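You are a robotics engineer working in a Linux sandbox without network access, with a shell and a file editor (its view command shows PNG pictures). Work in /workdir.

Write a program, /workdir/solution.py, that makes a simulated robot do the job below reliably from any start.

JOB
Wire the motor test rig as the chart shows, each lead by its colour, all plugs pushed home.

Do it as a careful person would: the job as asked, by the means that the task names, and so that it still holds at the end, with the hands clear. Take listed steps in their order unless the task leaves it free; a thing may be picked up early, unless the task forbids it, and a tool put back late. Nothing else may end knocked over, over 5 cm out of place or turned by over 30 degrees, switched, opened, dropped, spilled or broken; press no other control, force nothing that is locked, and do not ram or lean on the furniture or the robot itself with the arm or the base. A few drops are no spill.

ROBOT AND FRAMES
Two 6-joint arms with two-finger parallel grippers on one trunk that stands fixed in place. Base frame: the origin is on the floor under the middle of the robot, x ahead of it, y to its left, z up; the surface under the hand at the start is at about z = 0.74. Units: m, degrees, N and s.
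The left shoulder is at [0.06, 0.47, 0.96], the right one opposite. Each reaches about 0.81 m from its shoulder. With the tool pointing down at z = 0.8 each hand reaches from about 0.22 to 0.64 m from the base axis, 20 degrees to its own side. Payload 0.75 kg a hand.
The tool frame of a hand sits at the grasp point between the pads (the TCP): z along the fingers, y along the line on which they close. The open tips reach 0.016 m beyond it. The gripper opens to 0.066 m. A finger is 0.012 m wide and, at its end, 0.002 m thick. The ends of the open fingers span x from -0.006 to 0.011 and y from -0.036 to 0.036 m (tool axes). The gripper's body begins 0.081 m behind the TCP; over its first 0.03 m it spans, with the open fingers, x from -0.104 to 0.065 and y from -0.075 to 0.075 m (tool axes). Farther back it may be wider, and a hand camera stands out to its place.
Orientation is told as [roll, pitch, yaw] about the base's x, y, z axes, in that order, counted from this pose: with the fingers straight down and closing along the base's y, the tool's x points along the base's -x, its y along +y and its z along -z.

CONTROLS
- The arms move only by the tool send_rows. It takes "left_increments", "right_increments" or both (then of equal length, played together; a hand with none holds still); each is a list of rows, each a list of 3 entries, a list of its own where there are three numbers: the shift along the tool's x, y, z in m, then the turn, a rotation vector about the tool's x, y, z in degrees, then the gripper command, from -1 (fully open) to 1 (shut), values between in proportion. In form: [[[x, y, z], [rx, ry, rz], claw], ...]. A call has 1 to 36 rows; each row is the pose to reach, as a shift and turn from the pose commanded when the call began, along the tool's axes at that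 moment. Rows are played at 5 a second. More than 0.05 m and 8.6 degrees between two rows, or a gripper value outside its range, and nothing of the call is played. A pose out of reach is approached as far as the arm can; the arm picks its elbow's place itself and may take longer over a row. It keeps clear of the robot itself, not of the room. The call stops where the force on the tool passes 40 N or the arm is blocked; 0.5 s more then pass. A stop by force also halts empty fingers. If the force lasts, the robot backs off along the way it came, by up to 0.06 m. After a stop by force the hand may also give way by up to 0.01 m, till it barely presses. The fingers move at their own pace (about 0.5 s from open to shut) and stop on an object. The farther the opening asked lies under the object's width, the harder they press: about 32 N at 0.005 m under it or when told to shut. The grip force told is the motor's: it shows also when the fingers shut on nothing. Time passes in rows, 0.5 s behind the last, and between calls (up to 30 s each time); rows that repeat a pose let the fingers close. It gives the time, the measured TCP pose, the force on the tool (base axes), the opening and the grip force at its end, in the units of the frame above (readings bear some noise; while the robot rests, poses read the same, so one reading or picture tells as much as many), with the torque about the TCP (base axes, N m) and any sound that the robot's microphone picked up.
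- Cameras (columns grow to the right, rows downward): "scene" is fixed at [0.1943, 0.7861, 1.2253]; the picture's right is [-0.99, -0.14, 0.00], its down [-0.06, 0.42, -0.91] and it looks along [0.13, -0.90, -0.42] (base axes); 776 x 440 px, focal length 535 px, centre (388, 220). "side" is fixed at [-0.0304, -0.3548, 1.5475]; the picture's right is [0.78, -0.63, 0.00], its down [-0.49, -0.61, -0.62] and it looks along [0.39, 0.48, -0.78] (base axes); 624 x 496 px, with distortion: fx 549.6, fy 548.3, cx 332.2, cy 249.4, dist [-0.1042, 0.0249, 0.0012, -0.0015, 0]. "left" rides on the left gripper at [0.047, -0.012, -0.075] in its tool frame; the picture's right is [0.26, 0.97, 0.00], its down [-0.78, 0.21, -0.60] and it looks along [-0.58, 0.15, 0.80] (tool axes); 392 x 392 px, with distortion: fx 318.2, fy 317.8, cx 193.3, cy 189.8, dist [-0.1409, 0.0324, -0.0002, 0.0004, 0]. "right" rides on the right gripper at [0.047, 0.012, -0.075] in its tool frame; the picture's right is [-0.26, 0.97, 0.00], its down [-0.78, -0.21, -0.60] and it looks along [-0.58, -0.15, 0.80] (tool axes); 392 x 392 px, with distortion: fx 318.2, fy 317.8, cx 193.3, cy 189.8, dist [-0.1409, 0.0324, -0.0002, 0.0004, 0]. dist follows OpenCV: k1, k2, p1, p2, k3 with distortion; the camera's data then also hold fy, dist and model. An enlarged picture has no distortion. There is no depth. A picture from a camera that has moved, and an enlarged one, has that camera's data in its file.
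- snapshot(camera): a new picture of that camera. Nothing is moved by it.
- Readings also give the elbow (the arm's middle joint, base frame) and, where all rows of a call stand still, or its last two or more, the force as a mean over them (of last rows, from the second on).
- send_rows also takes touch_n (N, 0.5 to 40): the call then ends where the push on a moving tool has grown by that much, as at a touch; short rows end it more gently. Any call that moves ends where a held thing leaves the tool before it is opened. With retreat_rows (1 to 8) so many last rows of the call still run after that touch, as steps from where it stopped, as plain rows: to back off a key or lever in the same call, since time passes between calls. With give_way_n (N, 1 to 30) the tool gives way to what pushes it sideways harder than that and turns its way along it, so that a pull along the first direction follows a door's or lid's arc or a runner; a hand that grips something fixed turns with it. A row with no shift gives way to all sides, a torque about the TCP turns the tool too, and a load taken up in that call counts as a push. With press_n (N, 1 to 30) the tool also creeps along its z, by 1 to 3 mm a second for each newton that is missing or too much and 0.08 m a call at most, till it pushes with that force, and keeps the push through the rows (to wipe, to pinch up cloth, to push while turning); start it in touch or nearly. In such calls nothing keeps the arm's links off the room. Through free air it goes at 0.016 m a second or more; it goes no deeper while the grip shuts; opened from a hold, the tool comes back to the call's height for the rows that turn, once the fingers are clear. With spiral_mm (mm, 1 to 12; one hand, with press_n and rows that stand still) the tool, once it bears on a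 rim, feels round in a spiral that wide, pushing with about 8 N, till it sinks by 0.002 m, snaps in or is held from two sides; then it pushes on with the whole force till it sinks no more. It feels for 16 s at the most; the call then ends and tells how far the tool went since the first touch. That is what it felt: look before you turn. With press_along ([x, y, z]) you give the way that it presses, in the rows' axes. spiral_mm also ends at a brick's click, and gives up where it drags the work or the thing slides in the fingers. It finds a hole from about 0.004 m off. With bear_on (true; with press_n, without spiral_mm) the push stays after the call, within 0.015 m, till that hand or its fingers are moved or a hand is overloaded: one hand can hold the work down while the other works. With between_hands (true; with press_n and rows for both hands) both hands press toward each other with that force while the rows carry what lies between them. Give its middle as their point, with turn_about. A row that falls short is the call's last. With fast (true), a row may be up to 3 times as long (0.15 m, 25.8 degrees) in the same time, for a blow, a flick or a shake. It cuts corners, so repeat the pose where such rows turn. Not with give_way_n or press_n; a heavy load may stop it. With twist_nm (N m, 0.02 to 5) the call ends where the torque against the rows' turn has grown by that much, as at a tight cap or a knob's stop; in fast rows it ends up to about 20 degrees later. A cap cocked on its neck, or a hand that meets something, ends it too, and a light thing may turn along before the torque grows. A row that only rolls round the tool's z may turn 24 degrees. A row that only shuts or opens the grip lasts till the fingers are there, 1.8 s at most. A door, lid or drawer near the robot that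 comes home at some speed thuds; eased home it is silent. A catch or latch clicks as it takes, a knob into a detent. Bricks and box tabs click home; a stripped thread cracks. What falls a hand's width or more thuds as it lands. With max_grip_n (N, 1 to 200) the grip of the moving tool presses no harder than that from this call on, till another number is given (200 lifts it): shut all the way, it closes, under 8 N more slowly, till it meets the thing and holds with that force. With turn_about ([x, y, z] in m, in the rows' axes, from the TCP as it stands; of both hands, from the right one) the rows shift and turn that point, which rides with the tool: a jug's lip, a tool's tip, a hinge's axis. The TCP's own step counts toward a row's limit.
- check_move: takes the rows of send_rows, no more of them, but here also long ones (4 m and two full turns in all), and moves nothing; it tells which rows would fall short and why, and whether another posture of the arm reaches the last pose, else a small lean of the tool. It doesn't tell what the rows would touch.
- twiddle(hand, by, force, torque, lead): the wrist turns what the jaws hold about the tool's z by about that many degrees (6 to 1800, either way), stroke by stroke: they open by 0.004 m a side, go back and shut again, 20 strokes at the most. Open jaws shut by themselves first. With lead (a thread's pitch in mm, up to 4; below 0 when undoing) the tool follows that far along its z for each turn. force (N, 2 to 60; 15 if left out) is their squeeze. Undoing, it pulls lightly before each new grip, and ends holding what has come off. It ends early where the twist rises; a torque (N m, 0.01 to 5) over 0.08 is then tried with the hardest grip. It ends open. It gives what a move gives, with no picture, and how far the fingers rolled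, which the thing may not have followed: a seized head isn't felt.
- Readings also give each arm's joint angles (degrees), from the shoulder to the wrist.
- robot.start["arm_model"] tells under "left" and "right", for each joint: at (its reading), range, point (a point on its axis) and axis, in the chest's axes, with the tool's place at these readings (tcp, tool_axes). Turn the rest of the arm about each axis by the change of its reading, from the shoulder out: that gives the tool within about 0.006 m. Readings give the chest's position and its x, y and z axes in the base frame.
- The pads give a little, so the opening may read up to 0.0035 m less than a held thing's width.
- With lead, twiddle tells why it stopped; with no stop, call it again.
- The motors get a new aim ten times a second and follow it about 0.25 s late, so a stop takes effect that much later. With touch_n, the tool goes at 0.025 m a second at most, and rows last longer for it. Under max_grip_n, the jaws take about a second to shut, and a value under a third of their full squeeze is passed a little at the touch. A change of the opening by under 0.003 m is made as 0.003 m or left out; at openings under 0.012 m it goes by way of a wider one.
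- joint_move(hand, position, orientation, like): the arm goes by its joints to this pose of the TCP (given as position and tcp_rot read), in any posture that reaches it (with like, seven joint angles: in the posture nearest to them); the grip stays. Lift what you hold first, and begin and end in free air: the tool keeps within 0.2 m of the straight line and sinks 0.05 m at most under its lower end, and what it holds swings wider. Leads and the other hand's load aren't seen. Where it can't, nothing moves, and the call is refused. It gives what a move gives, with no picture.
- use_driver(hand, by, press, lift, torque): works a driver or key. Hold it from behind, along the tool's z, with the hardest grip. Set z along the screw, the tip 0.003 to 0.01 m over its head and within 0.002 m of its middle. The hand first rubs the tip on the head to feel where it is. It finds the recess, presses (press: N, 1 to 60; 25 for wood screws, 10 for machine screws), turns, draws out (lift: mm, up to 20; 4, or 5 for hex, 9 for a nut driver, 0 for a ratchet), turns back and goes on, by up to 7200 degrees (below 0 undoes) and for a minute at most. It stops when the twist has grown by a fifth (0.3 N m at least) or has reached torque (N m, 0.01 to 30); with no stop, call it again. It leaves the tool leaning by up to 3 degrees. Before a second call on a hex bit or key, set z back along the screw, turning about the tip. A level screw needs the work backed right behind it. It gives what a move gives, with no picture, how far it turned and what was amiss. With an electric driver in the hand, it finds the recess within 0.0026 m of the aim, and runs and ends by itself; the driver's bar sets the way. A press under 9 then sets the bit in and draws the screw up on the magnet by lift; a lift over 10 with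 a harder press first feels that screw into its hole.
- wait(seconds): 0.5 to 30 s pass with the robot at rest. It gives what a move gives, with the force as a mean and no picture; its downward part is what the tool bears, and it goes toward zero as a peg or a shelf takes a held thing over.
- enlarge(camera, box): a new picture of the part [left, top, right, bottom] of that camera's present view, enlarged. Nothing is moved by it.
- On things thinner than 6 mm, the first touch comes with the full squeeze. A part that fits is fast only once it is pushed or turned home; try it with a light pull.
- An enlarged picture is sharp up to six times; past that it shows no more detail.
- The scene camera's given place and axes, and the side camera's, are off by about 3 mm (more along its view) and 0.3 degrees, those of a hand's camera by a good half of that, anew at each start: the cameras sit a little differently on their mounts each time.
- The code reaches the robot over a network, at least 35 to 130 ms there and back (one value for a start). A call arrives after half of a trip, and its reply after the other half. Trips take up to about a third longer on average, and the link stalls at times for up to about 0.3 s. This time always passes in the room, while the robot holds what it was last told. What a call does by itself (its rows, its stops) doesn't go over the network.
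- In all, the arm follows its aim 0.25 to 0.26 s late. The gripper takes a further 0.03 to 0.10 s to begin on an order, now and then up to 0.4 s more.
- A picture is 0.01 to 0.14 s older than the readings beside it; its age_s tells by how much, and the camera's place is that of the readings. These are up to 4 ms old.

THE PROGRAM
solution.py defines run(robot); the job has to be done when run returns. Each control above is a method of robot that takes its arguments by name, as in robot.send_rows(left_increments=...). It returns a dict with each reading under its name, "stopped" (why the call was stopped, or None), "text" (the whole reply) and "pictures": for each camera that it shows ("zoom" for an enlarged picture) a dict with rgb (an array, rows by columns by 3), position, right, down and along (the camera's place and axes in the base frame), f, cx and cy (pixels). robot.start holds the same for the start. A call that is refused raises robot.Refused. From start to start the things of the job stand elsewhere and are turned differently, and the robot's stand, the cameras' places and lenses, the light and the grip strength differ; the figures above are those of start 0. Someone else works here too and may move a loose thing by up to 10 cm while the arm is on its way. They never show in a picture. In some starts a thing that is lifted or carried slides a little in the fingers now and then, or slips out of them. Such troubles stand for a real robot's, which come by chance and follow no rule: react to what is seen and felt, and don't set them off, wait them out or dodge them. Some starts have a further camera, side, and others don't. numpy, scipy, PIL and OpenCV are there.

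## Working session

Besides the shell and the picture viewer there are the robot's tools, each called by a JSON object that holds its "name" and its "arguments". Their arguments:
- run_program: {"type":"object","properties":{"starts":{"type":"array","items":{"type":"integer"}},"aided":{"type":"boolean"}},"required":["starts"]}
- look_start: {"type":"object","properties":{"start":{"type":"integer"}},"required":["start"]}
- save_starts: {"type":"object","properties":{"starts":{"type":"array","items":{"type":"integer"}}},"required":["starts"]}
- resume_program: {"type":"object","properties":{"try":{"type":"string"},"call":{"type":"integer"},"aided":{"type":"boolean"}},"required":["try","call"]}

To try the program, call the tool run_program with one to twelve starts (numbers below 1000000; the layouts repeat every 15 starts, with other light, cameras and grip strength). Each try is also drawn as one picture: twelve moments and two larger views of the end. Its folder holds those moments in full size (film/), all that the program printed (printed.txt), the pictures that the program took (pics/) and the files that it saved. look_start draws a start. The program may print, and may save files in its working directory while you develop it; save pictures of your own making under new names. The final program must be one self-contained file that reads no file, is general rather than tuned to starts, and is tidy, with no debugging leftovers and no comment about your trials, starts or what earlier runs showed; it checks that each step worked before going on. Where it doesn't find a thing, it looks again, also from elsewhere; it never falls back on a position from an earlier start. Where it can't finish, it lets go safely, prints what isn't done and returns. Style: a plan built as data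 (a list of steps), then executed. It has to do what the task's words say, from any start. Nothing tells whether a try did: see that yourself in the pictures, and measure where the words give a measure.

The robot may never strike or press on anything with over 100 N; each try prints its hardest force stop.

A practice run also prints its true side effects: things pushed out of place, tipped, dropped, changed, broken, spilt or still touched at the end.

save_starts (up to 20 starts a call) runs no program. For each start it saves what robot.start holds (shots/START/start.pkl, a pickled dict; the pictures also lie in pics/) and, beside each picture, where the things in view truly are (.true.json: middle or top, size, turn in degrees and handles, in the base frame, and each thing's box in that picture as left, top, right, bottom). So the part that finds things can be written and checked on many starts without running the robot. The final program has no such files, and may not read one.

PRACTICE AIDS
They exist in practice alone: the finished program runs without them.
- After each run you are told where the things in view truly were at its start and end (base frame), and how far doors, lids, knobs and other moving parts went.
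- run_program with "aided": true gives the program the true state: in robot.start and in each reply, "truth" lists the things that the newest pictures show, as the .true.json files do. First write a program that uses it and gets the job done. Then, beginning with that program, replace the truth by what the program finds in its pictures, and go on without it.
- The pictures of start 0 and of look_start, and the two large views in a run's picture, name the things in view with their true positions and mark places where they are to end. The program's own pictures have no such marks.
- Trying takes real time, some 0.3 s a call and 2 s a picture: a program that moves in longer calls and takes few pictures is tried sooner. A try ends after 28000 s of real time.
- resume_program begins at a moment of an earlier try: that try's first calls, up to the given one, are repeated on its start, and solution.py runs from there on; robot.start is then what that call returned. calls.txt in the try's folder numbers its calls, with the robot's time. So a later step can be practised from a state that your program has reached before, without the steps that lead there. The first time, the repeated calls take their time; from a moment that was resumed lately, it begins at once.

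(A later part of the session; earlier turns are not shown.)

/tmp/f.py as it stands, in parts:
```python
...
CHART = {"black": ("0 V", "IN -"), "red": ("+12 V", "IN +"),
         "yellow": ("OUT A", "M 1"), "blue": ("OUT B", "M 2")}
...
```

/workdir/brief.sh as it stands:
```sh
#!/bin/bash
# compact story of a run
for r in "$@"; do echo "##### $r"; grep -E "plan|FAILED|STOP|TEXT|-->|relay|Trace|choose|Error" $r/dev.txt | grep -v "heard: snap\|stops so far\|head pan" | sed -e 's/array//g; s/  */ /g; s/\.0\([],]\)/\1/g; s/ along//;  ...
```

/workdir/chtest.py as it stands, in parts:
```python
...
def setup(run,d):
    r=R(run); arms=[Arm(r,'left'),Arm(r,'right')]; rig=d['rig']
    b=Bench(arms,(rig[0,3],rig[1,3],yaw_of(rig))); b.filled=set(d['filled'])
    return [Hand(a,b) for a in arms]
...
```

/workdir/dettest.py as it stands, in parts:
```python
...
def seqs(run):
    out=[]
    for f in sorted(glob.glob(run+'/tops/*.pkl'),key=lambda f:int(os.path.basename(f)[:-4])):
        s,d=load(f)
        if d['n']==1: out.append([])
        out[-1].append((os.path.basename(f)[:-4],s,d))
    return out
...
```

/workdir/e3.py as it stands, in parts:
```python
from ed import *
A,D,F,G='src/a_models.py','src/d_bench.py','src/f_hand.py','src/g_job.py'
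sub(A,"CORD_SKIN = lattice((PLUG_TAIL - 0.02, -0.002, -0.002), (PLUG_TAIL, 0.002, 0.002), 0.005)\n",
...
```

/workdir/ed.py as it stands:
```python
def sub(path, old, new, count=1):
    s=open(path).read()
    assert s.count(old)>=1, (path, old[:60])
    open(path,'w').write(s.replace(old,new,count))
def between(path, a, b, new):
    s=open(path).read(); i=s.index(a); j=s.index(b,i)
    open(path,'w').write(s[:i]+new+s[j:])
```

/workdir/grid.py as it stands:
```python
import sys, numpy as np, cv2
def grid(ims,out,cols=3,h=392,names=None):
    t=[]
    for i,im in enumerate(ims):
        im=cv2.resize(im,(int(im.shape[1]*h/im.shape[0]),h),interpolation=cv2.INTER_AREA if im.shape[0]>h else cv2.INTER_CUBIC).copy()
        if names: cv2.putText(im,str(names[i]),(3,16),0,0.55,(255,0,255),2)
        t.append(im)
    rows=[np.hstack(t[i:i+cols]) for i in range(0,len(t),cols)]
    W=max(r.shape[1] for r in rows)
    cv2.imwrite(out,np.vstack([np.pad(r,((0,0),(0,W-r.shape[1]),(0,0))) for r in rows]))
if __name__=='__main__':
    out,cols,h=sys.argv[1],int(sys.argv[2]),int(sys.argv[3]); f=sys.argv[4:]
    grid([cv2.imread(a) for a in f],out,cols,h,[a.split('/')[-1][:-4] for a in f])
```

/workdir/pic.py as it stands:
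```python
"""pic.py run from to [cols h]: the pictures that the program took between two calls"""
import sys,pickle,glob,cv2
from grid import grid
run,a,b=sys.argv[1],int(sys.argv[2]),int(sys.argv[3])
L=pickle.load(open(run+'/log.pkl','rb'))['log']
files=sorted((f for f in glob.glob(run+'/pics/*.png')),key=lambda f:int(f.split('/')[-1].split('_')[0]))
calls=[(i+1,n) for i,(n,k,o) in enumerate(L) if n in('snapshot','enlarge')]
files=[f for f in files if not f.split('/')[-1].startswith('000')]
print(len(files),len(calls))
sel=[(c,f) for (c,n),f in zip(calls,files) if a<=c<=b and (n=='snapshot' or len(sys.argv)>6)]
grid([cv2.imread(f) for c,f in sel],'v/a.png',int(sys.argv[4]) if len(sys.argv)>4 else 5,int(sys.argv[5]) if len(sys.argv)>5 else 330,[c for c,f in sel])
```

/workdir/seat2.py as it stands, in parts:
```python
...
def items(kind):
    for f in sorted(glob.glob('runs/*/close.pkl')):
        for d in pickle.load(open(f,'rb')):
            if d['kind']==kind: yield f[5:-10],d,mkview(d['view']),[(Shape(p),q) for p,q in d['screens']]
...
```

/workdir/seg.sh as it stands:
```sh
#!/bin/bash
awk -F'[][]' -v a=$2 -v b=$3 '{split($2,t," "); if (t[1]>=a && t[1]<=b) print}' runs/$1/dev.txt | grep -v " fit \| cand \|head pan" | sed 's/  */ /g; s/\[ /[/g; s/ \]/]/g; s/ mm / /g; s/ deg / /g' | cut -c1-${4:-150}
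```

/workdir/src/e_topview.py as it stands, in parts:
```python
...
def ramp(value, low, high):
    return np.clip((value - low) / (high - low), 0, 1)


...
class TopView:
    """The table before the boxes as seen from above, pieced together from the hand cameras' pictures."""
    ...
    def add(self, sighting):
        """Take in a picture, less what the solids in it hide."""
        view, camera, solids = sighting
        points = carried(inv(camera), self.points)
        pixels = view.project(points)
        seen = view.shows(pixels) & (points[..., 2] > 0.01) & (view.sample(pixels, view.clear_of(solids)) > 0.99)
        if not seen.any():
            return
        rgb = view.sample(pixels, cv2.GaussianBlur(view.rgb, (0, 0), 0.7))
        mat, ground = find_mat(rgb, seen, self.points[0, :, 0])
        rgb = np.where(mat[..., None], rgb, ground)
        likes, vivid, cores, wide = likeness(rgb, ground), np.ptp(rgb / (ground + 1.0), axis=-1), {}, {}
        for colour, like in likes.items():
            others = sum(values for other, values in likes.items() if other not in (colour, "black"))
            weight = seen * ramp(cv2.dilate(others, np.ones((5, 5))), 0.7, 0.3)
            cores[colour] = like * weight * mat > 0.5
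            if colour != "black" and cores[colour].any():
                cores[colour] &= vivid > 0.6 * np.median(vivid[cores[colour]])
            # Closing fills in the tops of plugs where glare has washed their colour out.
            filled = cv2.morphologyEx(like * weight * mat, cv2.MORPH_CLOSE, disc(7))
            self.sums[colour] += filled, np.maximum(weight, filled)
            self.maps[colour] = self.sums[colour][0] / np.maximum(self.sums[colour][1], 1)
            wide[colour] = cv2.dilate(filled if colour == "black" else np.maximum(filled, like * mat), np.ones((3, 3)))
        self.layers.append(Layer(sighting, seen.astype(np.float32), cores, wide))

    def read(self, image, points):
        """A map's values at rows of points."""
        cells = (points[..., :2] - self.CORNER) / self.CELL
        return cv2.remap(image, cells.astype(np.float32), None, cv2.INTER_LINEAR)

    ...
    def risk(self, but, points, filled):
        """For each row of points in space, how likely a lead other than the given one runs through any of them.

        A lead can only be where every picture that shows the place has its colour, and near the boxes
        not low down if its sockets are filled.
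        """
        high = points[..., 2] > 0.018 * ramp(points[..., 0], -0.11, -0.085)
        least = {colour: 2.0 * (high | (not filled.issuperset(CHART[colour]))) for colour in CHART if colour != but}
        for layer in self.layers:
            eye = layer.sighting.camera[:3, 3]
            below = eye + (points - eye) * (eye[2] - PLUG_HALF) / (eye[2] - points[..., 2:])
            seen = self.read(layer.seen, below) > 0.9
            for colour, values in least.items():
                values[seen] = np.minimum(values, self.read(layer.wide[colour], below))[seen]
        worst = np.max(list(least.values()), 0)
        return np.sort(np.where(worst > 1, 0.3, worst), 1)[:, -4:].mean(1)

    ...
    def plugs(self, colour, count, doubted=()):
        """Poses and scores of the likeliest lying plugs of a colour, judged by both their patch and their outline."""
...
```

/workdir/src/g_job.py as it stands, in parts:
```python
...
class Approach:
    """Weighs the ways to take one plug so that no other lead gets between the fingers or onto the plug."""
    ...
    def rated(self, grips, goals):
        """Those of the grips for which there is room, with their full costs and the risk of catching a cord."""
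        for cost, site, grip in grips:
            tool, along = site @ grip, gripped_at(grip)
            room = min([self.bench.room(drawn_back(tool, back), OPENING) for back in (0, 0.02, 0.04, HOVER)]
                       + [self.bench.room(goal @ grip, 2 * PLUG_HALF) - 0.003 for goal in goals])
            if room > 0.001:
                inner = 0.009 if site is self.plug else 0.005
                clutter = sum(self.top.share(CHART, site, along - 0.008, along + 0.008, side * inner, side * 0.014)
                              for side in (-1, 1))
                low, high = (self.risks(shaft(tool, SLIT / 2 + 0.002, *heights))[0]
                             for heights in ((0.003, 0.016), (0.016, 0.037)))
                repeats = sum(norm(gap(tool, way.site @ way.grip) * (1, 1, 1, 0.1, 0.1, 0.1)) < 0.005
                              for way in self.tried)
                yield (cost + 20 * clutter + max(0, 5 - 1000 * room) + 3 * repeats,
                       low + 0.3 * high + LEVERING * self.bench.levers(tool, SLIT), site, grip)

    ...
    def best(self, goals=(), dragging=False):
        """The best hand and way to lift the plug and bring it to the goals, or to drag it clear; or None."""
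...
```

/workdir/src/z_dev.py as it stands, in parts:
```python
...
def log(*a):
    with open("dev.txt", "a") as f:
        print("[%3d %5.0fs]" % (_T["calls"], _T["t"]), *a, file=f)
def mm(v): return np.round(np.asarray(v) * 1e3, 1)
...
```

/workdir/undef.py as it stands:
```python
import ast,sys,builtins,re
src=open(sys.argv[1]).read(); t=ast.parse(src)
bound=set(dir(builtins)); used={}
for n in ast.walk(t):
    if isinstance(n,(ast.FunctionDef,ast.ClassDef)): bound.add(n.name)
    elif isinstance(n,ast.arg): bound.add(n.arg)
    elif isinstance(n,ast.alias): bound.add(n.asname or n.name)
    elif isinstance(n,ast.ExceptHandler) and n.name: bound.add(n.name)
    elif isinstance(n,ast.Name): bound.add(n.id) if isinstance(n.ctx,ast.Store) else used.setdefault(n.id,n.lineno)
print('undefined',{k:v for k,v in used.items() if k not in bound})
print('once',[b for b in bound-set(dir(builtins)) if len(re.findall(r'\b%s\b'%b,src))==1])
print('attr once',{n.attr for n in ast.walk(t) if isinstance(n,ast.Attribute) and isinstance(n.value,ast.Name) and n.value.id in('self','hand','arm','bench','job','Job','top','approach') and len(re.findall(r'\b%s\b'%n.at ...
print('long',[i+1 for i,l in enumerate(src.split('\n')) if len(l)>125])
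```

View /workdir/v/a.png

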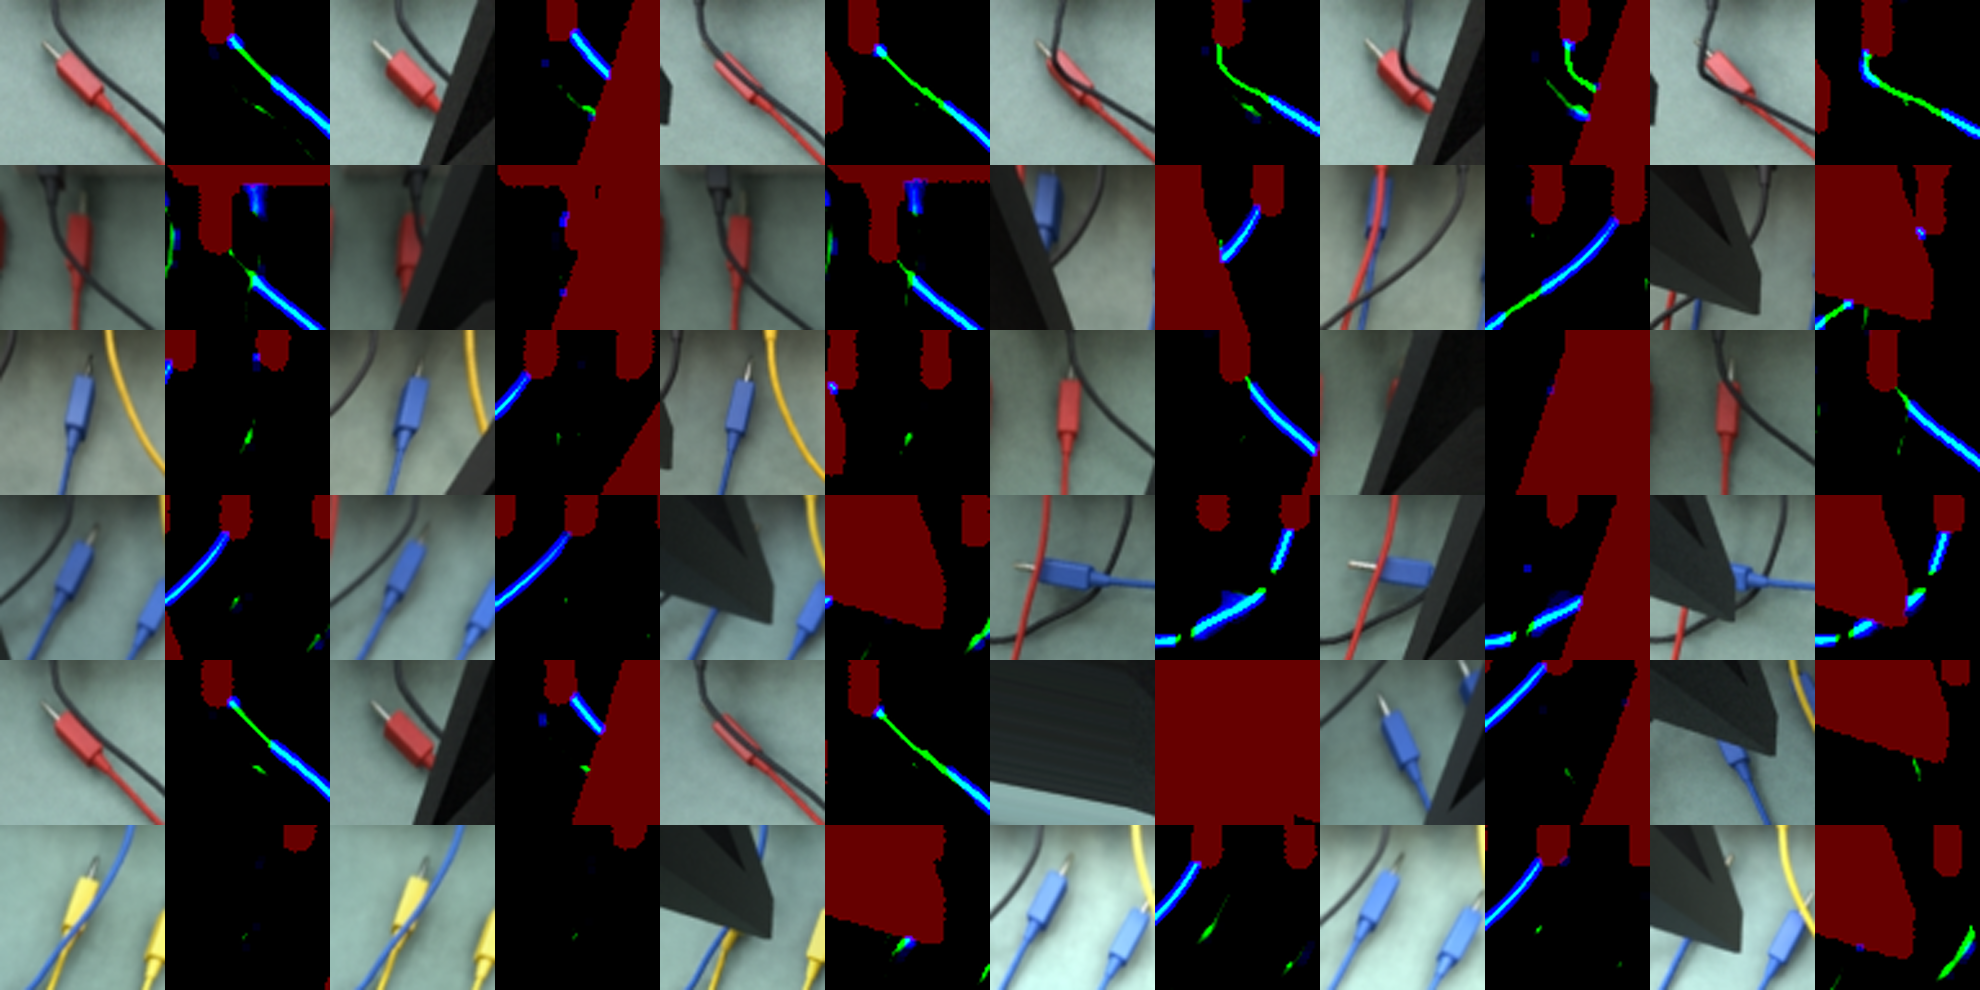

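```bash
cd /workdir && ./seg.sh 026_start131 182 199 150; ./seg.sh 026_start131 426 438 150; ./seg.sh 026_start121 174 184 150; python3 pic.py runs/026_start131 178 232 8 245
```

```text
[182 276s] choose [-65.2 40.6] -50 ('-38.1 r[25.9, 0.0, 0.0] left tilt 30 along -8', [-16.0, 0.0], [-36.0, 36.0])
[182 276s] choose drag [-65.2 40.6] -50 ('-3.3 r[3.6, 0.0, 4.0] left tilt 10 along -39', [0.0, 0.0], [-48.0, 36.0])
[184 287s] go left [-99.4 76.1 77.2] miss [-1.5 -8.8 13.7] [-1.6 -0.7 -0.7] [56. 43. 75. -3. 56. 15.] [-2.1 2.5 1.6]
[185 288s] go left [-99.4 76.1 77.2] miss [-0.7 1.6 3.8] [-0.3 -0. 0.4] [57. 43. 73. -3. 56. 15.] [0.1 -0.3 -2.4]
[187 292s] go left [-91.7 69.1 31.1] miss [1.2 4. -11.] [0.9 0.6 0.3] [57. 47. 72. -3. 52. 15.] [-0.5 0.7 -0.6]
[188 293s] go left [-91.7 69.1 31.1] miss [-0.8 1.2 -3.5] [0.2 0. -0.] [56. 48. 71. -3. 53. 15.] [-2.8 3. 0.4]
[189 294s] go left [-91.7 69.1 31.1] miss [-1. -0.7 0.6] [0.1 0.3 0.1] [56. 48. 72. -3. 52. 15.] [0.3 1.3 1.4]
[191 297s] go left [-91.7 69.1 18.1] miss [-1.9 1.6 -2.5] [-0. 0. -0.1] [56. 50. 70. -3. 52. 15.] [-2.5 4.2 1.5]
[192 298s] go left [-91.7 69.1 18.1] miss [-2. 2. -1.3] [0.7 0.2 -0.1] [56. 50. 71. -3. 50. 15.] [2. -3.3 1.4]
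[193 299s] go left [-91.7 69.1 18.1] miss [-1.1 -0.2 -0.9] [0.1 0.3 -0.2] [56. 50. 71. -3. 51. 15.] [1.4 -4. -0.1]
[194 300s] width 0.0014
[195 301s] go left [-91.1 69.6 23.] miss [1.4 -1.7 3.8] [-0.5 -0.4 -0.1] [56. 50. 71. -3. 52. 15.] [0.9 -2.7 0.3]
[196 306s] go left [-139.1 105.6 22.] miss [-3. -0.8 2.7] [0.3 0.3 -0.4] [58. 41. 90. -5. 41. 19.] [2.4 -2.3 0.1]
[198 309s] go left [-146.7 112.7 78.3] miss [-0.3 -2.2 -1.3] [-0.4 -0.2 -0.2] [59. 32. 92. -4. 48. 19.] [1.8 -1.5 -1.1]
[199 313s] go left [-170. 40.6 170.] miss [1.1 -0.5 -6.4] [0.6 0.6 0.4] [61. 46. 47. 9. 93. 59.] [0.7 -0.8 0.6]
[426 705s] choose [-136.9 -33.7] 84 ('7.5 r[0.0, 0.0, 0.0] right tilt 30 along -3', [0.0, 0.0], [0.0, 0.0])
[426 705s] --> OUT B
[427 711s] go right [-141.2 -72.3 72.7] miss [3. -0.3 -0.5] [0.2 -0.3 -0.4] [44. 21. 120. 50. 27. -90.] [-1.3 -1.1 1.]
[429 711s] lying 0.92 [0.6 0.9 -0.1] [0. 0. -0.] z 5.9 
[431 716s] go right [-137.3 -41.6 33.6] miss [0.3 1.7 1.5] [-0.1 -0.1 0.1] [46. 30. 115. 59. 23. -97.] [-1.9 -1.1 3.4]
[434 717s] flat 0.64 propped 0.90 [0.6 2. 1.7] [-19.7 -0.5 0.1] deg
[434 717s] lying 0.90 [-1.9 0.8 1.7] [0.5 -0.1 0.1] z 7.5 
[435 720s] go right [-139.1 -40.9 22.2] miss [-6.5 -2.1 -9.7] [-0.7 0.8 0.4] [46. 31. 115. 63. 22. -101.] [-1.8 -9.1 18.]
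[435 720s] FAILED connect ['blue'] the right hand is held up
[437 724s] go right [-144.5 -67.1 74.4] miss [-2.1 1.8 0.6] [0.1 0.2 0.3] [44. 21. 120. 52. 26. -92.] [2.8 2.5 -0.8]
[438 729s] === connect blue ['OUT B']
[174 253s] choose [-29.7 64.5] -22 None
[174 253s] choose [-29.7 64.5] -22 None
[174 253s] choose drag [-29.7 64.5] -22 ('-8.8 r[6.0, 0.0, 0.0] left tilt 10 along -53', [0.0, 8.0], [-36.0, 60.0])
[175 257s] go left [-89.4 85.9 77.2] miss [2.2 3.9 -0.2] [0.1 -0.1 -0.4] [39. 20. 115. -5. 38. 25.] [-0.1 -0.9 1.9]
[177 261s] go left [-79.5 82.6 31.1] miss [1.2 0.7 -1.4] [-0. 0.2 0.3] [38. 27. 114. -6. 32. 24.] [-1.4 1.6 1.3]
[179 264s] go left [-79.5 82.6 18.1] miss [-4.4 0.7 -1.2] [0.2 0.5 0.2] [38. 29. 113. -6. 30. 24.] [-2.8 2.3 3.1]
[180 265s] go left [-79.5 82.6 18.1] miss [-4.2 0.5 -1.3] [0.4 0.8 0.] [38. 29. 113. -6. 29. 25.] [4.9 -1.5 2.6]
[181 266s] go left [-79.5 82.6 18.1] miss [-1.5 -0.5 -1.2] [0. 0. -0.5] [38. 29. 113. -6. 30. 25.] [4.3 -0.6 4.2]
[182 267s] width 0.0
[182 267s] FAILED connect ['black'] the fingers closed on nothing
[183 269s] go left [-89.5 85.8 78.4] miss [3.9 1.2 3.1] [-0.6 -0.9 0.2] [39. 20. 115. -4. 39. 24.] [0.8 -1.5 -1.7]
[184 271s] === connect black ['IN -']
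175 175
```

View /workdir/v/a.png

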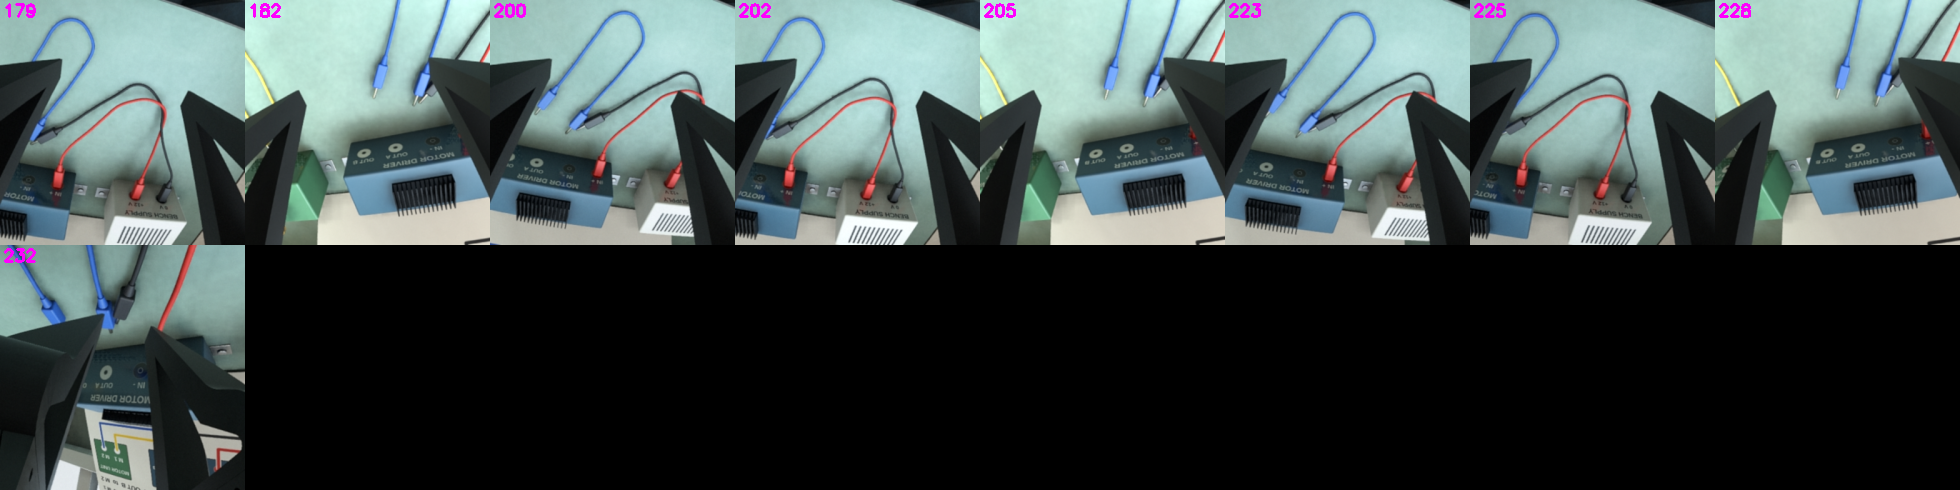

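```bash
cd /workdir && cat > e4.py <<'EOF'
from ed import *
E,G='src/e_topview.py','src/g_job.py'
sub(E,'''        for colour, like in likes.items():
            others =''','''        # Any colour has a dark fringe, so beside or above one only deep darkness tells the black lead.
        inky = ramp(np.log((ground.max(-1) + 10.0) / (rgb.max(-1) + 10.0)), 0.4, 0.6) * ramp(vivid, 0.4, 0.3)
        for colour, like in likes.items():
            others =''')
sub(E,'''            wide[colour] = cv2.dilate(filled if colour == "black" else np.maximum(filled, like * mat), np.ones((3, 3)))
''','''            anywhere = np.maximum(filled, mat * (inky if colour == "black" else like)).astype(np.float32)
            wide[colour] = cv2.dilate(anywhere, np.ones((3, 3)))
''')
sub(G,"low + 0.3 * high","low + 0.5 * high")
EOF
python3 e4.py && ./build.sh /dev/null && cat > chall.py <<'EOF'
"""chall.py runs... : redo every lift choice offline; print those whose risk changed"""
import sys,re
runs=sys.argv[1:]; sys.argv=sys.argv[:1]
src=open('chtest.py').read().split("ims=[];names=[]")[0]; exec(src)
for run in runs:
    todo={}; c=None
    for l in open(run+'/dev.txt'):
        m=re.search(r'=== connect (\w+)',l)
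        if m: c=m[1]
        m=re.match(r"\[ *(\d+) .*choose  \[ *(\S+) +(\S+) *\] \S+ \('(\S+) r(\[.*?\])",l)
        if m: todo.setdefault((int(m[1]),c),[]).append((float(m[2]),float(m[3]),eval(m[5])))
    S=seqs(run); n=0
    for (call,c),olds in todo.items():
        q=[q for q in S if any(int(k)==call for k,_,_ in q)]
        if not q: continue
        top=TopView()
        for k,s,d in q[0]: top.add(s)
        hands=setup(run,d)
        for plug,sc in top.plugs(c,len([x for x in CHART[c] if x not in d['filled']])):
            old=[o for o in olds if np.hypot(o[0]-1e3*plug[0,3],o[1]-1e3*plug[1,3])<8]
            if not old: continue
            out=[]; builtins.log=lambda *x:out.append(x) if x[0]=='choose' else None
            ch=Approach(hands,top,c,plug,[]).best(); n+=1
            if ch is None or abs(ch.risk-sum(old[0][2]))>2.5: print(run[5:],call,c,mm(plug[:2,3]),old[0][2],'->',out[-1][-1],flush=True)
    print(run,n,flush=True)
EOF
(python3 chall.py runs/026_start128 runs/025_start113 runs/025_start116 runs/025_start112 > /tmp/a.txt 2>&1 & python3 chall.py runs/026_start122 runs/026_start131 runs/025_start118 runs/026_start121 > /tmp/b.txt 2>&1; wait); cat /tmp/a.txt /tmp/b.txt | sed 's/\.0\([],]\)/\1/g' | cut -c1-150
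```

```text
026_start128 87 blue [-88.9 -56. ] [0, 0, 0] -> ('-17.6 r[21.4, 0, 0] right tilt 25 along -3', [0, 0], [12, 0])
026_start128 239 red [-69.1 221.2] [0.1, 0, 0] -> ('-6.1 r[10, 0, 0] left tilt 30 along -3', [-8, 0], [-12, 24])
026_start128 280 red [-69.8 213.6] [0, 0, 0] -> ('-5.8 r[10, 0, 0] left tilt 30 along -3', [-8, 0], [-24, 24])
026_start128 306 red [-68.1 225. ] [0, 0, 0] -> ('-15.5 r[10, 0, 7.9] left tilt 30 along -8', [0, -8], [-12, -60])
026_start128 398 yellow [ -82.  -206.7] [7.6, 0, 0] -> ('-7.2 r[11.6, 0, 0] right tilt 30 along 2', [0, 8], [0, 12])
runs/026_start128 17
025_start113 84 blue [-88.3 -55.1] [0, 0, 0] -> ('-12.3 r[16, 0, 0] right tilt 25 along -3', [0, 0], [12, 0])
025_start113 196 red [-67.6 221.4] [1.8, 0, 0] -> ('-8.1 r[10, 0, 0] left tilt 35 along -3', [-8, 0], [-24, 12])
025_start113 235 red [-67.5 214.4] [0, 0, 0] -> ('-6.8 r[10, 0, 0] left tilt 30 along -3', [-8, 0], [-36, 24])
025_start113 258 red [-83.4 227. ] [0, 0, 0] -> ('-11.9 r[10, 0, 5.9] left tilt 30 along -3', [-8, 0], [-12, 48])
025_start113 306 yellow [ -80.9 -206.5] [12.4, 0, 0] -> ('-9.0 r[16.4, 0, 0] right tilt 30 along -3', [0, 8], [0, 12])
025_start113 364 yellow [ -80.1 -266.2] [0, 0, 0] -> ('-11.3 r[10.3, 0, 0] right tilt 20 along 2', [0, 0], [12, 0])
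runs/025_start113 15
025_start116 286 blue [-68.2  23.4] [6, 0, 0] -> ('-7.1 r[10, 0, 0.2] left tilt 35 along -8', [0, 0], [-36, 12])
025_start116 326 blue [-115.7  -48.1] [26, 0, 0] -> ('-34.5 r[30, 0, 0] right tilt 20 along -3', [0, 0], [0, 12])
025_start116 343 blue [-154.  -102.6] [26, 0, 0] -> ('-38.1 r[30, 0, 0] right tilt 25 along -3', [0, 0], [12, 36])
025_start116 359 blue [-135.3 -148. ] [8.3, 0, 0] -> ('-10.7 r[12.5, 0, 0] right tilt 25 along -8', [0, 0], [-12, -36])
025_start116 369 blue [-135.3 -148.1] [5.5, 0, 0] -> ('-12.5 r[13.5, 0, 0] right tilt 25 along -8', [0, 0], [24, -36])
025_start116 379 blue [-135.2 -148. ] [5.4, 0, 0] -> ('-12.2 r[13.5, 0, 0] right tilt 25 along -8', [0, 0], [-12, -36])
025_start116 459 blue [-145.1 -164.1] [7.3, 0, 0] -> ('-17.4 r[23.6, 0, 0] right tilt 30 along -3', [0, 0], [12, -12])
025_start116 469 blue [-144. -166.] [10.1, 0, 0] -> ('-11.7 r[15.6, 0, 0] right tilt 30 along -8', [0, 0], [12, -12])
025_start116 486 blue [-146.7 -169.1] [8.8, 0, 0] -> ('-16.1 r[20.7, 0, 0] right tilt 30 along -8', [0, 0], [12, 0])
025_start116 496 blue [-146.5 -169.1] [8.7, 0, 0] -> ('-17.3 r[24, 0, 0] right tilt 30 along -3', [0, 0], [12, 0])
025_start116 512 blue [-146.  -173.2] [5, 0, 0] -> ('-10.7 r[15.7, 0, 0] right tilt 30 along -8', [0, 0], [12, 0])
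025_start116 522 blue [-146.6 -172. ] [7.6, 0, 0] -> ('-16.9 r[19.9, 0, 0] right tilt 35 along -8', [0, 0], [12, 0])
runs/025_start116 25
025_start112 112 red [-104.7  182.2] [0, 0, 0] -> ('-7.5 r[10.5, 0, 0] left tilt 30 along -8', [0, 0], [-24, 24])
025_start112 227 yellow [-116.5 -187.1] [1, 0, 0] -> ('-2.1 r[8.2, 0, 0] right tilt 30 along -3', [0, 0], [0, 12])
025_start112 268 blue [-129.2  -12.2] [0, 0, 0] -> ('-0.3 r[6.2, 0, 0] left tilt 30 along -8', [0, 0], [12, 12])
025_start112 315 blue [-75.2  58.8] [0, 0, 20] -> ('-50.4 r[14, 5.1, 20] right tilt 30 along 2', [-16, 0], [-60, -12])
runs/025_start112 13
026_start122 133 blue [-64.1 -32.1] [6, 0, 0] -> ('-10.2 r[10, 0, 0] right tilt 30 along -8', [0, -8], [-12, -24])
runs/026_start122 13
026_start131 182 black [-64.3  40.5] [25.9, 0, 0] -> ('-34.4 r[30.7, 0, 0] left tilt 30 along -8', [-16, 0], [-36, 36])
026_start131 349 blue [-68.   22.8] [6, 0, 0] -> ('-8.5 r[10.2, 0, 0] left tilt 35 along -8', [0, 0], [-60, 24])
026_start131 388 blue [-110.9  -45.9] [26, 0, 0] -> ('-35.2 r[30, 0, 0] right tilt 20 along -3', [0, 0], [0, 12])
026_start131 405 blue [-155.3 -101.7] [26, 0, 0.2] -> ('-39.4 r[30, 0, 0] right tilt 25 along -3', [0, 0], [12, 36])
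runs/026_start131 17
025_start118 129 black [-105.5   78.1] [26, 0, 0] -> ('-34.9 r[30, 0, 0] left tilt 15 along -3', [-8, -8], [0, -12])
025_start118 170 black [-109.3   68.1] [11.7, 0, 20] -> ('-34.5 r[15.7, 0, 20] left tilt 30 along 2', [0, 0], [0, 0])
025_start118 347 blue [-33.5  61.5] [0.7, 2.5, 2.7] -> ('-53.8 r[15.2, 14, 20] left tilt 30 along -8', [-8, -8], [-36, 24])
025_start118 392 blue [-101.   -47.3] [26, 0, 0] -> ('-32.7 r[30, 0, 0] right tilt 20 along -3', [8, -8], [24, -24])
runs/025_start118 14
026_start121 290 yellow [-124.7 -162.6] [0, 0, 0] -> ('-17.0 r[21.6, 0, 0] left tilt 25 along -8', [0, 0], [0, 12])
runs/026_start121 13
```

```bash
cd /workdir && cat > e5.py <<'EOF'
from ed import *
E,G='src/e_topview.py','src/g_job.py'
sub(E,'''        # Any colour has a dark fringe, so beside or above one only deep darkness tells the black lead.
        inky = ramp(np.log((ground.max(-1) + 10.0) / (rgb.max(-1) + 10.0)), 0.4, 0.6) * ramp(vivid, 0.4, 0.3)
''','')
sub(E,'''            anywhere = np.maximum(filled, mat * (inky if colour == "black" else like)).astype(np.float32)
            wide[colour] = cv2.dilate(anywhere, np.ones((3, 3)))
''','''            wide[colour] = cv2.dilate(filled if colour == "black" else np.maximum(filled, like * mat), np.ones((3, 3)))
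        # Any colour has a dark fringe, so beside or above one only deep darkness tells the black lead.
        inky = ramp(np.log((ground.max(-1) + 10.0) / (rgb.max(-1) + 10.0)), 0.4, 0.6) * ramp(vivid, 0.4, 0.3)
        wide["inky"] = np.maximum(wide["black"], cv2.dilate(inky.astype(np.float32), np.ones((3, 3))))
''')
sub(E,'''        for layer in self.layers:
            eye =''','''        if "black" in least:
            least["inky"] = 2.0 * (points[..., 2] > 0.016)      # lower down it may be a shadow
        for layer in self.layers:
            eye =''')
EOF
python3 e5.py && ./build.sh /dev/null && sed -i 's/>2.5: print/>4.5: print/' chall.py && (python3 chall.py runs/026_start128 runs/025_start113 runs/025_start116 runs/025_start112 > /tmp/a.txt 2>&1 & python3 chall.py runs/026_start122 runs/026_start131 runs/025_start118 runs/026_start121 > /tmp/b.txt 2>&1; wait); cat /tmp/a.txt /tmp/b.txt | sed 's/\.0\([],]\)/\1/g' | cut -c1-150
```

```text
026_start128 239 red [-69.1 221.2] [0.1, 0, 0] -> ('-6.1 r[10, 0, 0] left tilt 30 along -3', [-8, 0], [-12, 24])
026_start128 280 red [-69.8 213.6] [0, 0, 0] -> ('-5.8 r[10, 0, 0] left tilt 30 along -3', [-8, 0], [-24, 24])
026_start128 306 red [-68.1 225. ] [0, 0, 0] -> ('-15.5 r[10, 0, 7.9] left tilt 30 along -8', [0, -8], [-12, -60])
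runs/026_start128 17
025_start113 196 red [-67.6 221.4] [1.8, 0, 0] -> ('-8.1 r[10, 0, 0] left tilt 35 along -3', [-8, 0], [-24, 12])
025_start113 235 red [-67.5 214.4] [0, 0, 0] -> ('-6.8 r[10, 0, 0] left tilt 30 along -3', [-8, 0], [-36, 24])
025_start113 258 red [-83.4 227. ] [0, 0, 0] -> ('-7.4 r[10, 0, 0] left tilt 30 along -8', [8, -8], [0, -36])
runs/025_start113 15
025_start116 459 blue [-145.1 -164.1] [7.3, 0, 0] -> ('-10.3 r[16.5, 0, 0] right tilt 30 along -3', [0, 0], [12, -12])
025_start116 486 blue [-146.7 -169.1] [8.8, 0, 0] -> ('-11.6 r[14.7, 0, 0] right tilt 35 along -8', [0, 0], [12, 0])
025_start116 496 blue [-146.5 -169.1] [8.7, 0, 0] -> ('-13.2 r[14.6, 0, 0] right tilt 40 along -8', [0, 0], [12, 0])
025_start116 512 blue [-146.  -173.2] [5, 0, 0] -> ('-5.3 r[10.3, 0, 0] right tilt 30 along -8', [0, 0], [12, 0])
025_start116 522 blue [-146.6 -172. ] [7.6, 0, 0] -> ('-11.9 r[14.9, 0, 0] right tilt 35 along -8', [0, 0], [12, 0])
runs/025_start116 25
025_start112 315 blue [-75.2  58.8] [0, 0, 20] -> ('-47.9 r[15.7, 0, 20] right tilt 25 along -3', [-8, 0], [-60, -12])
runs/025_start112 13
runs/026_start122 13
026_start131 182 black [-64.3  40.5] [25.9, 0, 0] -> ('-34.4 r[30.7, 0, 0] left tilt 30 along -8', [-16, 0], [-36, 36])
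runs/026_start131 17
025_start118 347 blue [-33.5  61.5] [0.7, 2.5, 2.7] -> ('-53.8 r[15.2, 14, 20] left tilt 30 along -8', [-8, -8], [-36, 24])
runs/025_start118 14
runs/026_start121 13
```

```bash
cd /workdir && cp solution.py v/solution_027.py && grep -v '# dev$' lib.py > /tmp/f.py; python3 undef.py /tmp/f.py | tr '\n' ' '; awk 'length>120' /tmp/f.py
```

```text
undefined {} once [] attr once set() long [] 
```

{"name": "run_program", "arguments": {"starts": [143,127,133,137]}}

```text
start 143: the program ran to its end; ended at 898 s after 575 calls; force stops 0; side effects: none; picture: runs/027_start143/film.png
truly, at the start (base frame, m): black test lead middle [0.311, 0.049, 0.743]; black banana plug middle [0.385, 0.114, 0.746], turned -64.0 degrees; black banana plug middle [0.408, 0.068, 0.746], turned -64.0 degrees; red test lead middle [0.314, 0.158, 0.743]; red banana plug middle [0.397, 0.212, 0.746], turned -72.0 degrees; red banana plug middle [0.413, 0.163, 0.746], turned -72.0 degrees; yellow test lead middle [0.284, -0.211, 0.743]; yellow banana plug middle [0.383, -0.217, 0.746], turned -109.0 degrees; yellow banana plug middle [0.366, -0.266, 0.746], turned -109.0 degrees; blue test lead middle [0.327, -0.044, 0.743]; blue banana plug middle [0.414, 0.003, 0.746], turned -77.0 degrees; blue banana plug middle [0.425, -0.047, 0.746], turned -77.0 degrees; wiring chart middle [0.669, 0.002, 0.873], turned -91.0 degrees
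truly, at the end (base frame, m): black test lead middle [0.374, 0.115, 0.763]; black banana plug middle [0.45, 0.217, 0.774], turned -90.0 degrees; black banana plug middle [0.45, 0.014, 0.774], turned -90.0 degrees; red test lead middle [0.36, 0.116, 0.758]; red banana plug middle [0.45, 0.173, 0.774], turned -90.0 degrees; red banana plug middle [0.45, 0.056, 0.774], turned -90.0 degrees; yellow test lead middle [0.368, -0.124, 0.76]; yellow banana plug middle [0.45, -0.034, 0.774], turned -90.0 degrees; yellow banana plug middle [0.45, -0.193, 0.774], turned -90.0 degrees; blue test lead middle [0.366, -0.15, 0.758]; blue banana plug middle [0.45, -0.076, 0.774], turned -90.0 degrees; blue banana plug middle [0.45, -0.237, 0.774], turned -90.0 degrees; blue resistor block middle [0.362, -0.498, 0.765], turned -90.0 degrees; capacitor block middle [0.362, -0.55, 0.766], turned -90.0 degrees; transistor block middle [0.432, -0.498, 0.766], turned -90.0 degrees; block holder middle [0.397, -0.55, 0.748], turned -90.0 degrees
Step connect black: the plug sits badly in the fingers.
Step inspect M 2: the plug in M 2 stood out and was pushed again.

start 127: the program ran to its end; ended at 1078 s after 590 calls; force stops 0; side effects: none; picture: runs/027_start127/film.png
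truly, at the start (base frame, m): black test lead middle [0.327, 0.051, 0.743]; black banana plug middle [0.411, 0.103, 0.746], turned -74.0 degrees; black banana plug middle [0.425, 0.052, 0.746], turned -73.0 degrees; red test lead middle [0.319, 0.209, 0.743]; red banana plug middle [0.417, 0.223, 0.746], turned -98.0 degrees; red banana plug middle [0.41, 0.171, 0.746], turned -98.0 degrees; yellow test lead middle [0.317, -0.251, 0.743]; yellow banana plug middle [0.402, -0.2, 0.746], turned -75.0 degrees; yellow banana plug middle [0.416, -0.25, 0.746], turned -75.0 degrees; blue test lead middle [0.343, 0.013, 0.744]; blue banana plug middle [0.439, -0.016, 0.746], turned -123.0 degrees; blue banana plug middle [0.409, -0.059, 0.746], turned -120.0 degrees; blue resistor block middle [0.412, -0.498, 0.765], turned -90.0 degrees; transistor block middle [0.482, -0.498, 0.766], turned -90.0 degrees; wiring chart middle [0.705, -0.032, 0.873], turned -92.0 degrees; capacitor block middle [0.412, -0.55, 0.766], turned -90.0 degrees
truly, at the end (base frame, m): black test lead middle [0.431, 0.11, 0.755]; black banana plug middle [0.5, 0.217, 0.774], turned -90.0 degrees; black banana plug middle [0.5, 0.014, 0.774], turned -90.0 degrees; red test lead middle [0.41, 0.114, 0.758]; red banana plug middle [0.5, 0.173, 0.774], turned -90.0 degrees; red banana plug middle [0.5, 0.056, 0.774], turned -90.0 degrees; yellow test lead middle [0.415, -0.113, 0.758]; yellow banana plug middle [0.5, -0.034, 0.774], turned -90.0 degrees; yellow banana plug middle [0.5, -0.193, 0.774], turned -90.0 degrees; blue test lead middle [0.416, -0.154, 0.759]; blue banana plug middle [0.5, -0.076, 0.774], turned -90.0 degrees; blue banana plug middle [0.5, -0.237, 0.774], turned -90.0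 degrees; blue resistor block middle [0.412, -0.498, 0.765], turned -90.0 degrees; capacitor block middle [0.412, -0.55, 0.766], turned -90.0 degrees; transistor block middle [0.482, -0.498, 0.766], turned -90.0 degrees; lamp block middle [0.412, -0.602, 0.768], turned -90.0 degrees
Step connect blue: the blue plug cannot be brought to M 2.
Step connect blue: the fingers closed on nothing.

start 133: the program ran to its end; ended at 802 s after 467 calls; force stops 0; side effects: none; picture: runs/027_start133/film.png
truly, at the start (base frame, m): black test lead middle [0.265, 0.052, 0.744]; black banana plug middle [0.358, 0.017, 0.746], turned -125.0 degrees; black banana plug middle [0.326, -0.025, 0.746], turned -125.0 degrees; red test lead middle [0.266, 0.117, 0.744]; red banana plug middle [0.345, 0.181, 0.746], turned -63.0 degrees; red banana plug middle [0.361, 0.133, 0.746], turned -64.0 degrees; yellow test lead middle [0.318, -0.362, 0.743]; yellow banana plug middle [0.384, -0.288, 0.746], turned -57.0 degrees; yellow banana plug middle [0.412, -0.331, 0.746], turned -57.0 degrees; blue test lead middle [0.333, 0.031, 0.743]; blue banana plug middle [0.428, 0.002, 0.746], turned -123.0 degrees; blue banana plug middle [0.4, -0.042, 0.746], turned -123.0 degrees; wiring chart middle [0.646, -0.089, 0.873], turned -89.0 degrees; blue resistor block middle [0.362, -0.548, 0.765], turned -90.0 degrees
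truly, at the end (base frame, m): black test lead middle [0.374, 0.065, 0.765]; black banana plug middle [0.45, 0.167, 0.774], turned -90.0 degrees; black banana plug middle [0.45, -0.036, 0.774], turned -90.0 degrees; red test lead middle [0.36, 0.063, 0.758]; red banana plug middle [0.45, 0.123, 0.774], turned -90.0 degrees; red banana plug middle [0.45, 0.006, 0.774], turned -90.0 degrees; yellow test lead middle [0.364, -0.163, 0.759]; yellow banana plug middle [0.45, -0.084, 0.774], turned -90.0 degrees; yellow banana plug middle [0.45, -0.243, 0.774], turned -90.0 degrees; blue test lead middle [0.365, -0.207, 0.758]; blue banana plug middle [0.45, -0.126, 0.774], turned -90.0 degrees; blue banana plug middle [0.45, -0.287, 0.774], turned -90.0 degrees; blue resistor block middle [0.362, -0.548, 0.765], turned -90.0 degrees; capacitor block middle [0.362, -0.6, 0.766], turned -90.0 degrees; transistor block middle [0.432, -0.548, 0.766], turned -90.0 degrees; block holder middle [0.397, -0.6, 0.748], turned -90.0 degrees
Step connect black: the left hand is held up.

start 137: the program ran to its end; ended at 857 s after 524 calls; force stops 0; side effects: none; picture: runs/027_start137/film.png
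truly, at the start (base frame, m): black test lead middle [0.388, 0.095, 0.743]; black banana plug middle [0.486, 0.105, 0.746], turned -99.0 degrees; black banana plug middle [0.478, 0.054, 0.746], turned -99.0 degrees; red test lead middle [0.378, 0.244, 0.743]; red banana plug middle [0.475, 0.263, 0.746], turned -94.0 degrees; red banana plug middle [0.471, 0.211, 0.746], turned -94.0 degrees; yellow test lead middle [0.306, -0.243, 0.743]; yellow banana plug middle [0.383, -0.18, 0.746], turned -66.0 degrees; yellow banana plug middle [0.404, -0.228, 0.746], turned -66.0 degrees; blue test lead middle [0.354, -0.058, 0.743]; blue banana plug middle [0.428, 0.007, 0.746], turned -64.0 degrees; blue banana plug middle [0.451, -0.04, 0.746], turned -64.0 degrees; blue resistor block middle [0.412, -0.498, 0.765], turned -90.0 degrees; transistor block middle [0.482, -0.498, 0.766], turned -90.0 degrees; capacitor block middle [0.412, -0.55, 0.766], turned -90.0 degrees; purple resistor block middle [0.482, -0.55, 0.765], turned -90.0 degrees
truly, at the end (base frame, m): black test lead middle [0.423, 0.117, 0.763]; black banana plug middle [0.5, 0.217, 0.774], turned -89.0 degrees; black banana plug middle [0.5, 0.014, 0.774], turned -91.0 degrees; red test lead middle [0.409, 0.115, 0.759]; red banana plug middle [0.5, 0.173, 0.774], turned -90.0 degrees; red banana plug middle [0.5, 0.056, 0.774], turned -91.0 degrees; yellow test lead middle [0.417, -0.123, 0.757]; yellow banana plug middle [0.5, -0.034, 0.774], turned -90.0 degrees; yellow banana plug middle [0.5, -0.193, 0.774], turned -90.0 degrees; blue test lead middle [0.418, -0.146, 0.759]; blue banana plug middle [0.5, -0.076, 0.774], turned -90.0 degrees; blue banana plug middle [0.5, -0.237, 0.774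], turned -90.0 degrees; blue resistor block middle [0.412, -0.498, 0.765], turned -90.0 degrees; capacitor block middle [0.412, -0.55, 0.766], turned -90.0 degrees; transistor block middle [0.482, -0.498, 0.766], turned -90.0 degrees; lamp block middle [0.412, -0.602, 0.768], turned -90.0 degrees
```

```bash
cd /workdir; ./brief.sh runs/027_start143 runs/027_start127 | cut -c1-110 | grep -E "drag|FAILED|r\[|####|plan|relay|None"; ./brief.sh runs/027_start133 | grep -B3 FAILED
```

```text
##### runs/027_start143
[ 38] plan blue black red yellow
[210] FAILED connect [black] the plug sits badly in the fingers
[319] [-68.6 221.6] 18 -7.3 r[10 0 0] left 35 -3 [-8 0] [-12 24]
[358] [-69.5 213.4] 43 -7.7 r[10 0 0.8] left 30 -3 [-8 0] [-24 24]
[358] drag [-69.5 213.4] 43 2.0 r[0 0 0.5] left 10 -95 [0 0] [-48 36]
[442] [ -81.4 -206.5] -19 -8.6 r[13.8 0 0] right 25 -3 [0 8] [0 12]
[442] drag [ -81.4 -206.5] -19 3.2 right 10 -81 [0 0] [0 60]
[459] [-110.9 -242.3] -39 -4.8 r[10.2 0 0] right 30 -8 [0 0] [0 12] --> OUT A
[546] FAILED inspect [M 2] the plug in M 2 stood out and was pushed again
##### runs/027_start127
[ 38] plan black red yellow blue
[118] [-103.3 182. ] -8 -2.5 r[4.1 0 0] left 30 -8 [0 0] [-24 24] --> IN +
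[232] [-116.2 -187.8] -65 4.0 r[3.7 0 0] right 30 -3 [0 0] [0 12] --> M 1
[275] [-82.4 3.9] -76 None
[275] [-129.5 -12.3] -72 -25.9 r[9.7 0 2.3] right 10 -8 [0 0] [-60 24]
[275] drag [-129.5 -12.3] -72 3.6 right -25 -39 [0 0] [0 48]
[294] [-127.8 29.1] -71 None
[294] [-87.8 18.3] -80 None
[294] [-87.8 18.3] -80 -22.6 r[24 0 0] left 30 -8 [0 0] [-72 24]
[294] drag [-87.8 18.3] -80 -9.7 r[0 0 11.8] left 10 -109 [0 0] [24 24]
[315] [-88.3 41.7] -95 None
[315] [-128.5 32.8] -84 None
[315] [-128.5 32.8] -84 -0.9 r[4.8 0 0] left 30 -8 [0 0] [12 0]
[315] relay to [-160. 57.8 6. ] 0.0
[344] [-154.2 46.5] -43 None
[344] [-85.7 41.3] -69 None
[344] [-85.7 41.3] -69 -41.7 r[24 0 20] left 30 -3 [0 -8] [-24 -24]
[344] drag [-85.7 41.3] -69 -25.7 r[10.8 0 11.9] left 10 -81 [0 0] [48 -24]
[366] [-42.8 37.2] -53 None
[366] [-150.3 29.2] -66 None
[366] [-150.3 29.2] -66 -17.5 r[23.5 0 0] left 25 -3 [0 0] [12 0]
[366] drag [-150.3 29.2] -66 6.0 left 10 -39 [0 0] [24 12]
[379] FAILED connect [blue] the blue plug cannot be brought to M 2
[388] [-47.3 40.9] -53 None
[388] [-132.3 38.5] -59 None
[388] [-132.3 38.5] -59 0.6 r[4.2 0 0] left 25 -8 [0 0] [12 0]
[388] relay to [-130. 34.2 6. ] 0.0
[418] [-46.9 44. ] -54 None
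[418] [-125.9 26.8] -41 None
[418] [-125.9 26.8] -41 -8.5 r[14.9 0 0] left 30 -3 [0 0] [24 0]
[418] relay to [-130. 26.8 6. ] 0.0
[447] [-47.8 46.9] -40 None
[447] [-122.8 23.4] -22 -10.2 r[4.6 0 0] right 20 -3 [0 0] [24 -24] --> M 2
[495] [-81.1 53.7] 89 -58.8 r[16.4 0 20] right 25 2 [-8 0] [-48 -12]
[495] drag [-81.1 53.7] 89 -12.6 r[14 0 0] right 25 -39 [-8 0] [-60 -24]
[502] FAILED connect [blue] the fingers closed on nothing
[512] [-95. 27.9] 89 -38.7 r[30.3 0 7] right 35 -8 [0 0] [-36 -48]
[512] drag [-95. 27.9] 89 -10.5 r[14 0 0] right 25 -39 [0 0] [-48 0]
[532] [-137.9 14. ] 98 -10.9 r[17.3 0 0] right 30 -3 [0 0] [12 0] --> OUT B
[176] [-108.9 67.9] 12 -33.2 r[15.6 0 20] left 25 2
[176] drag [-108.9 67.9] 12 3.0 right 10 -52 [0 0] [-24 -72]
[195] [-141.5 34.5] 59 -12.1 left 10 -3 --> 0 V
[197] FAILED connect [black] the left hand is held up
```

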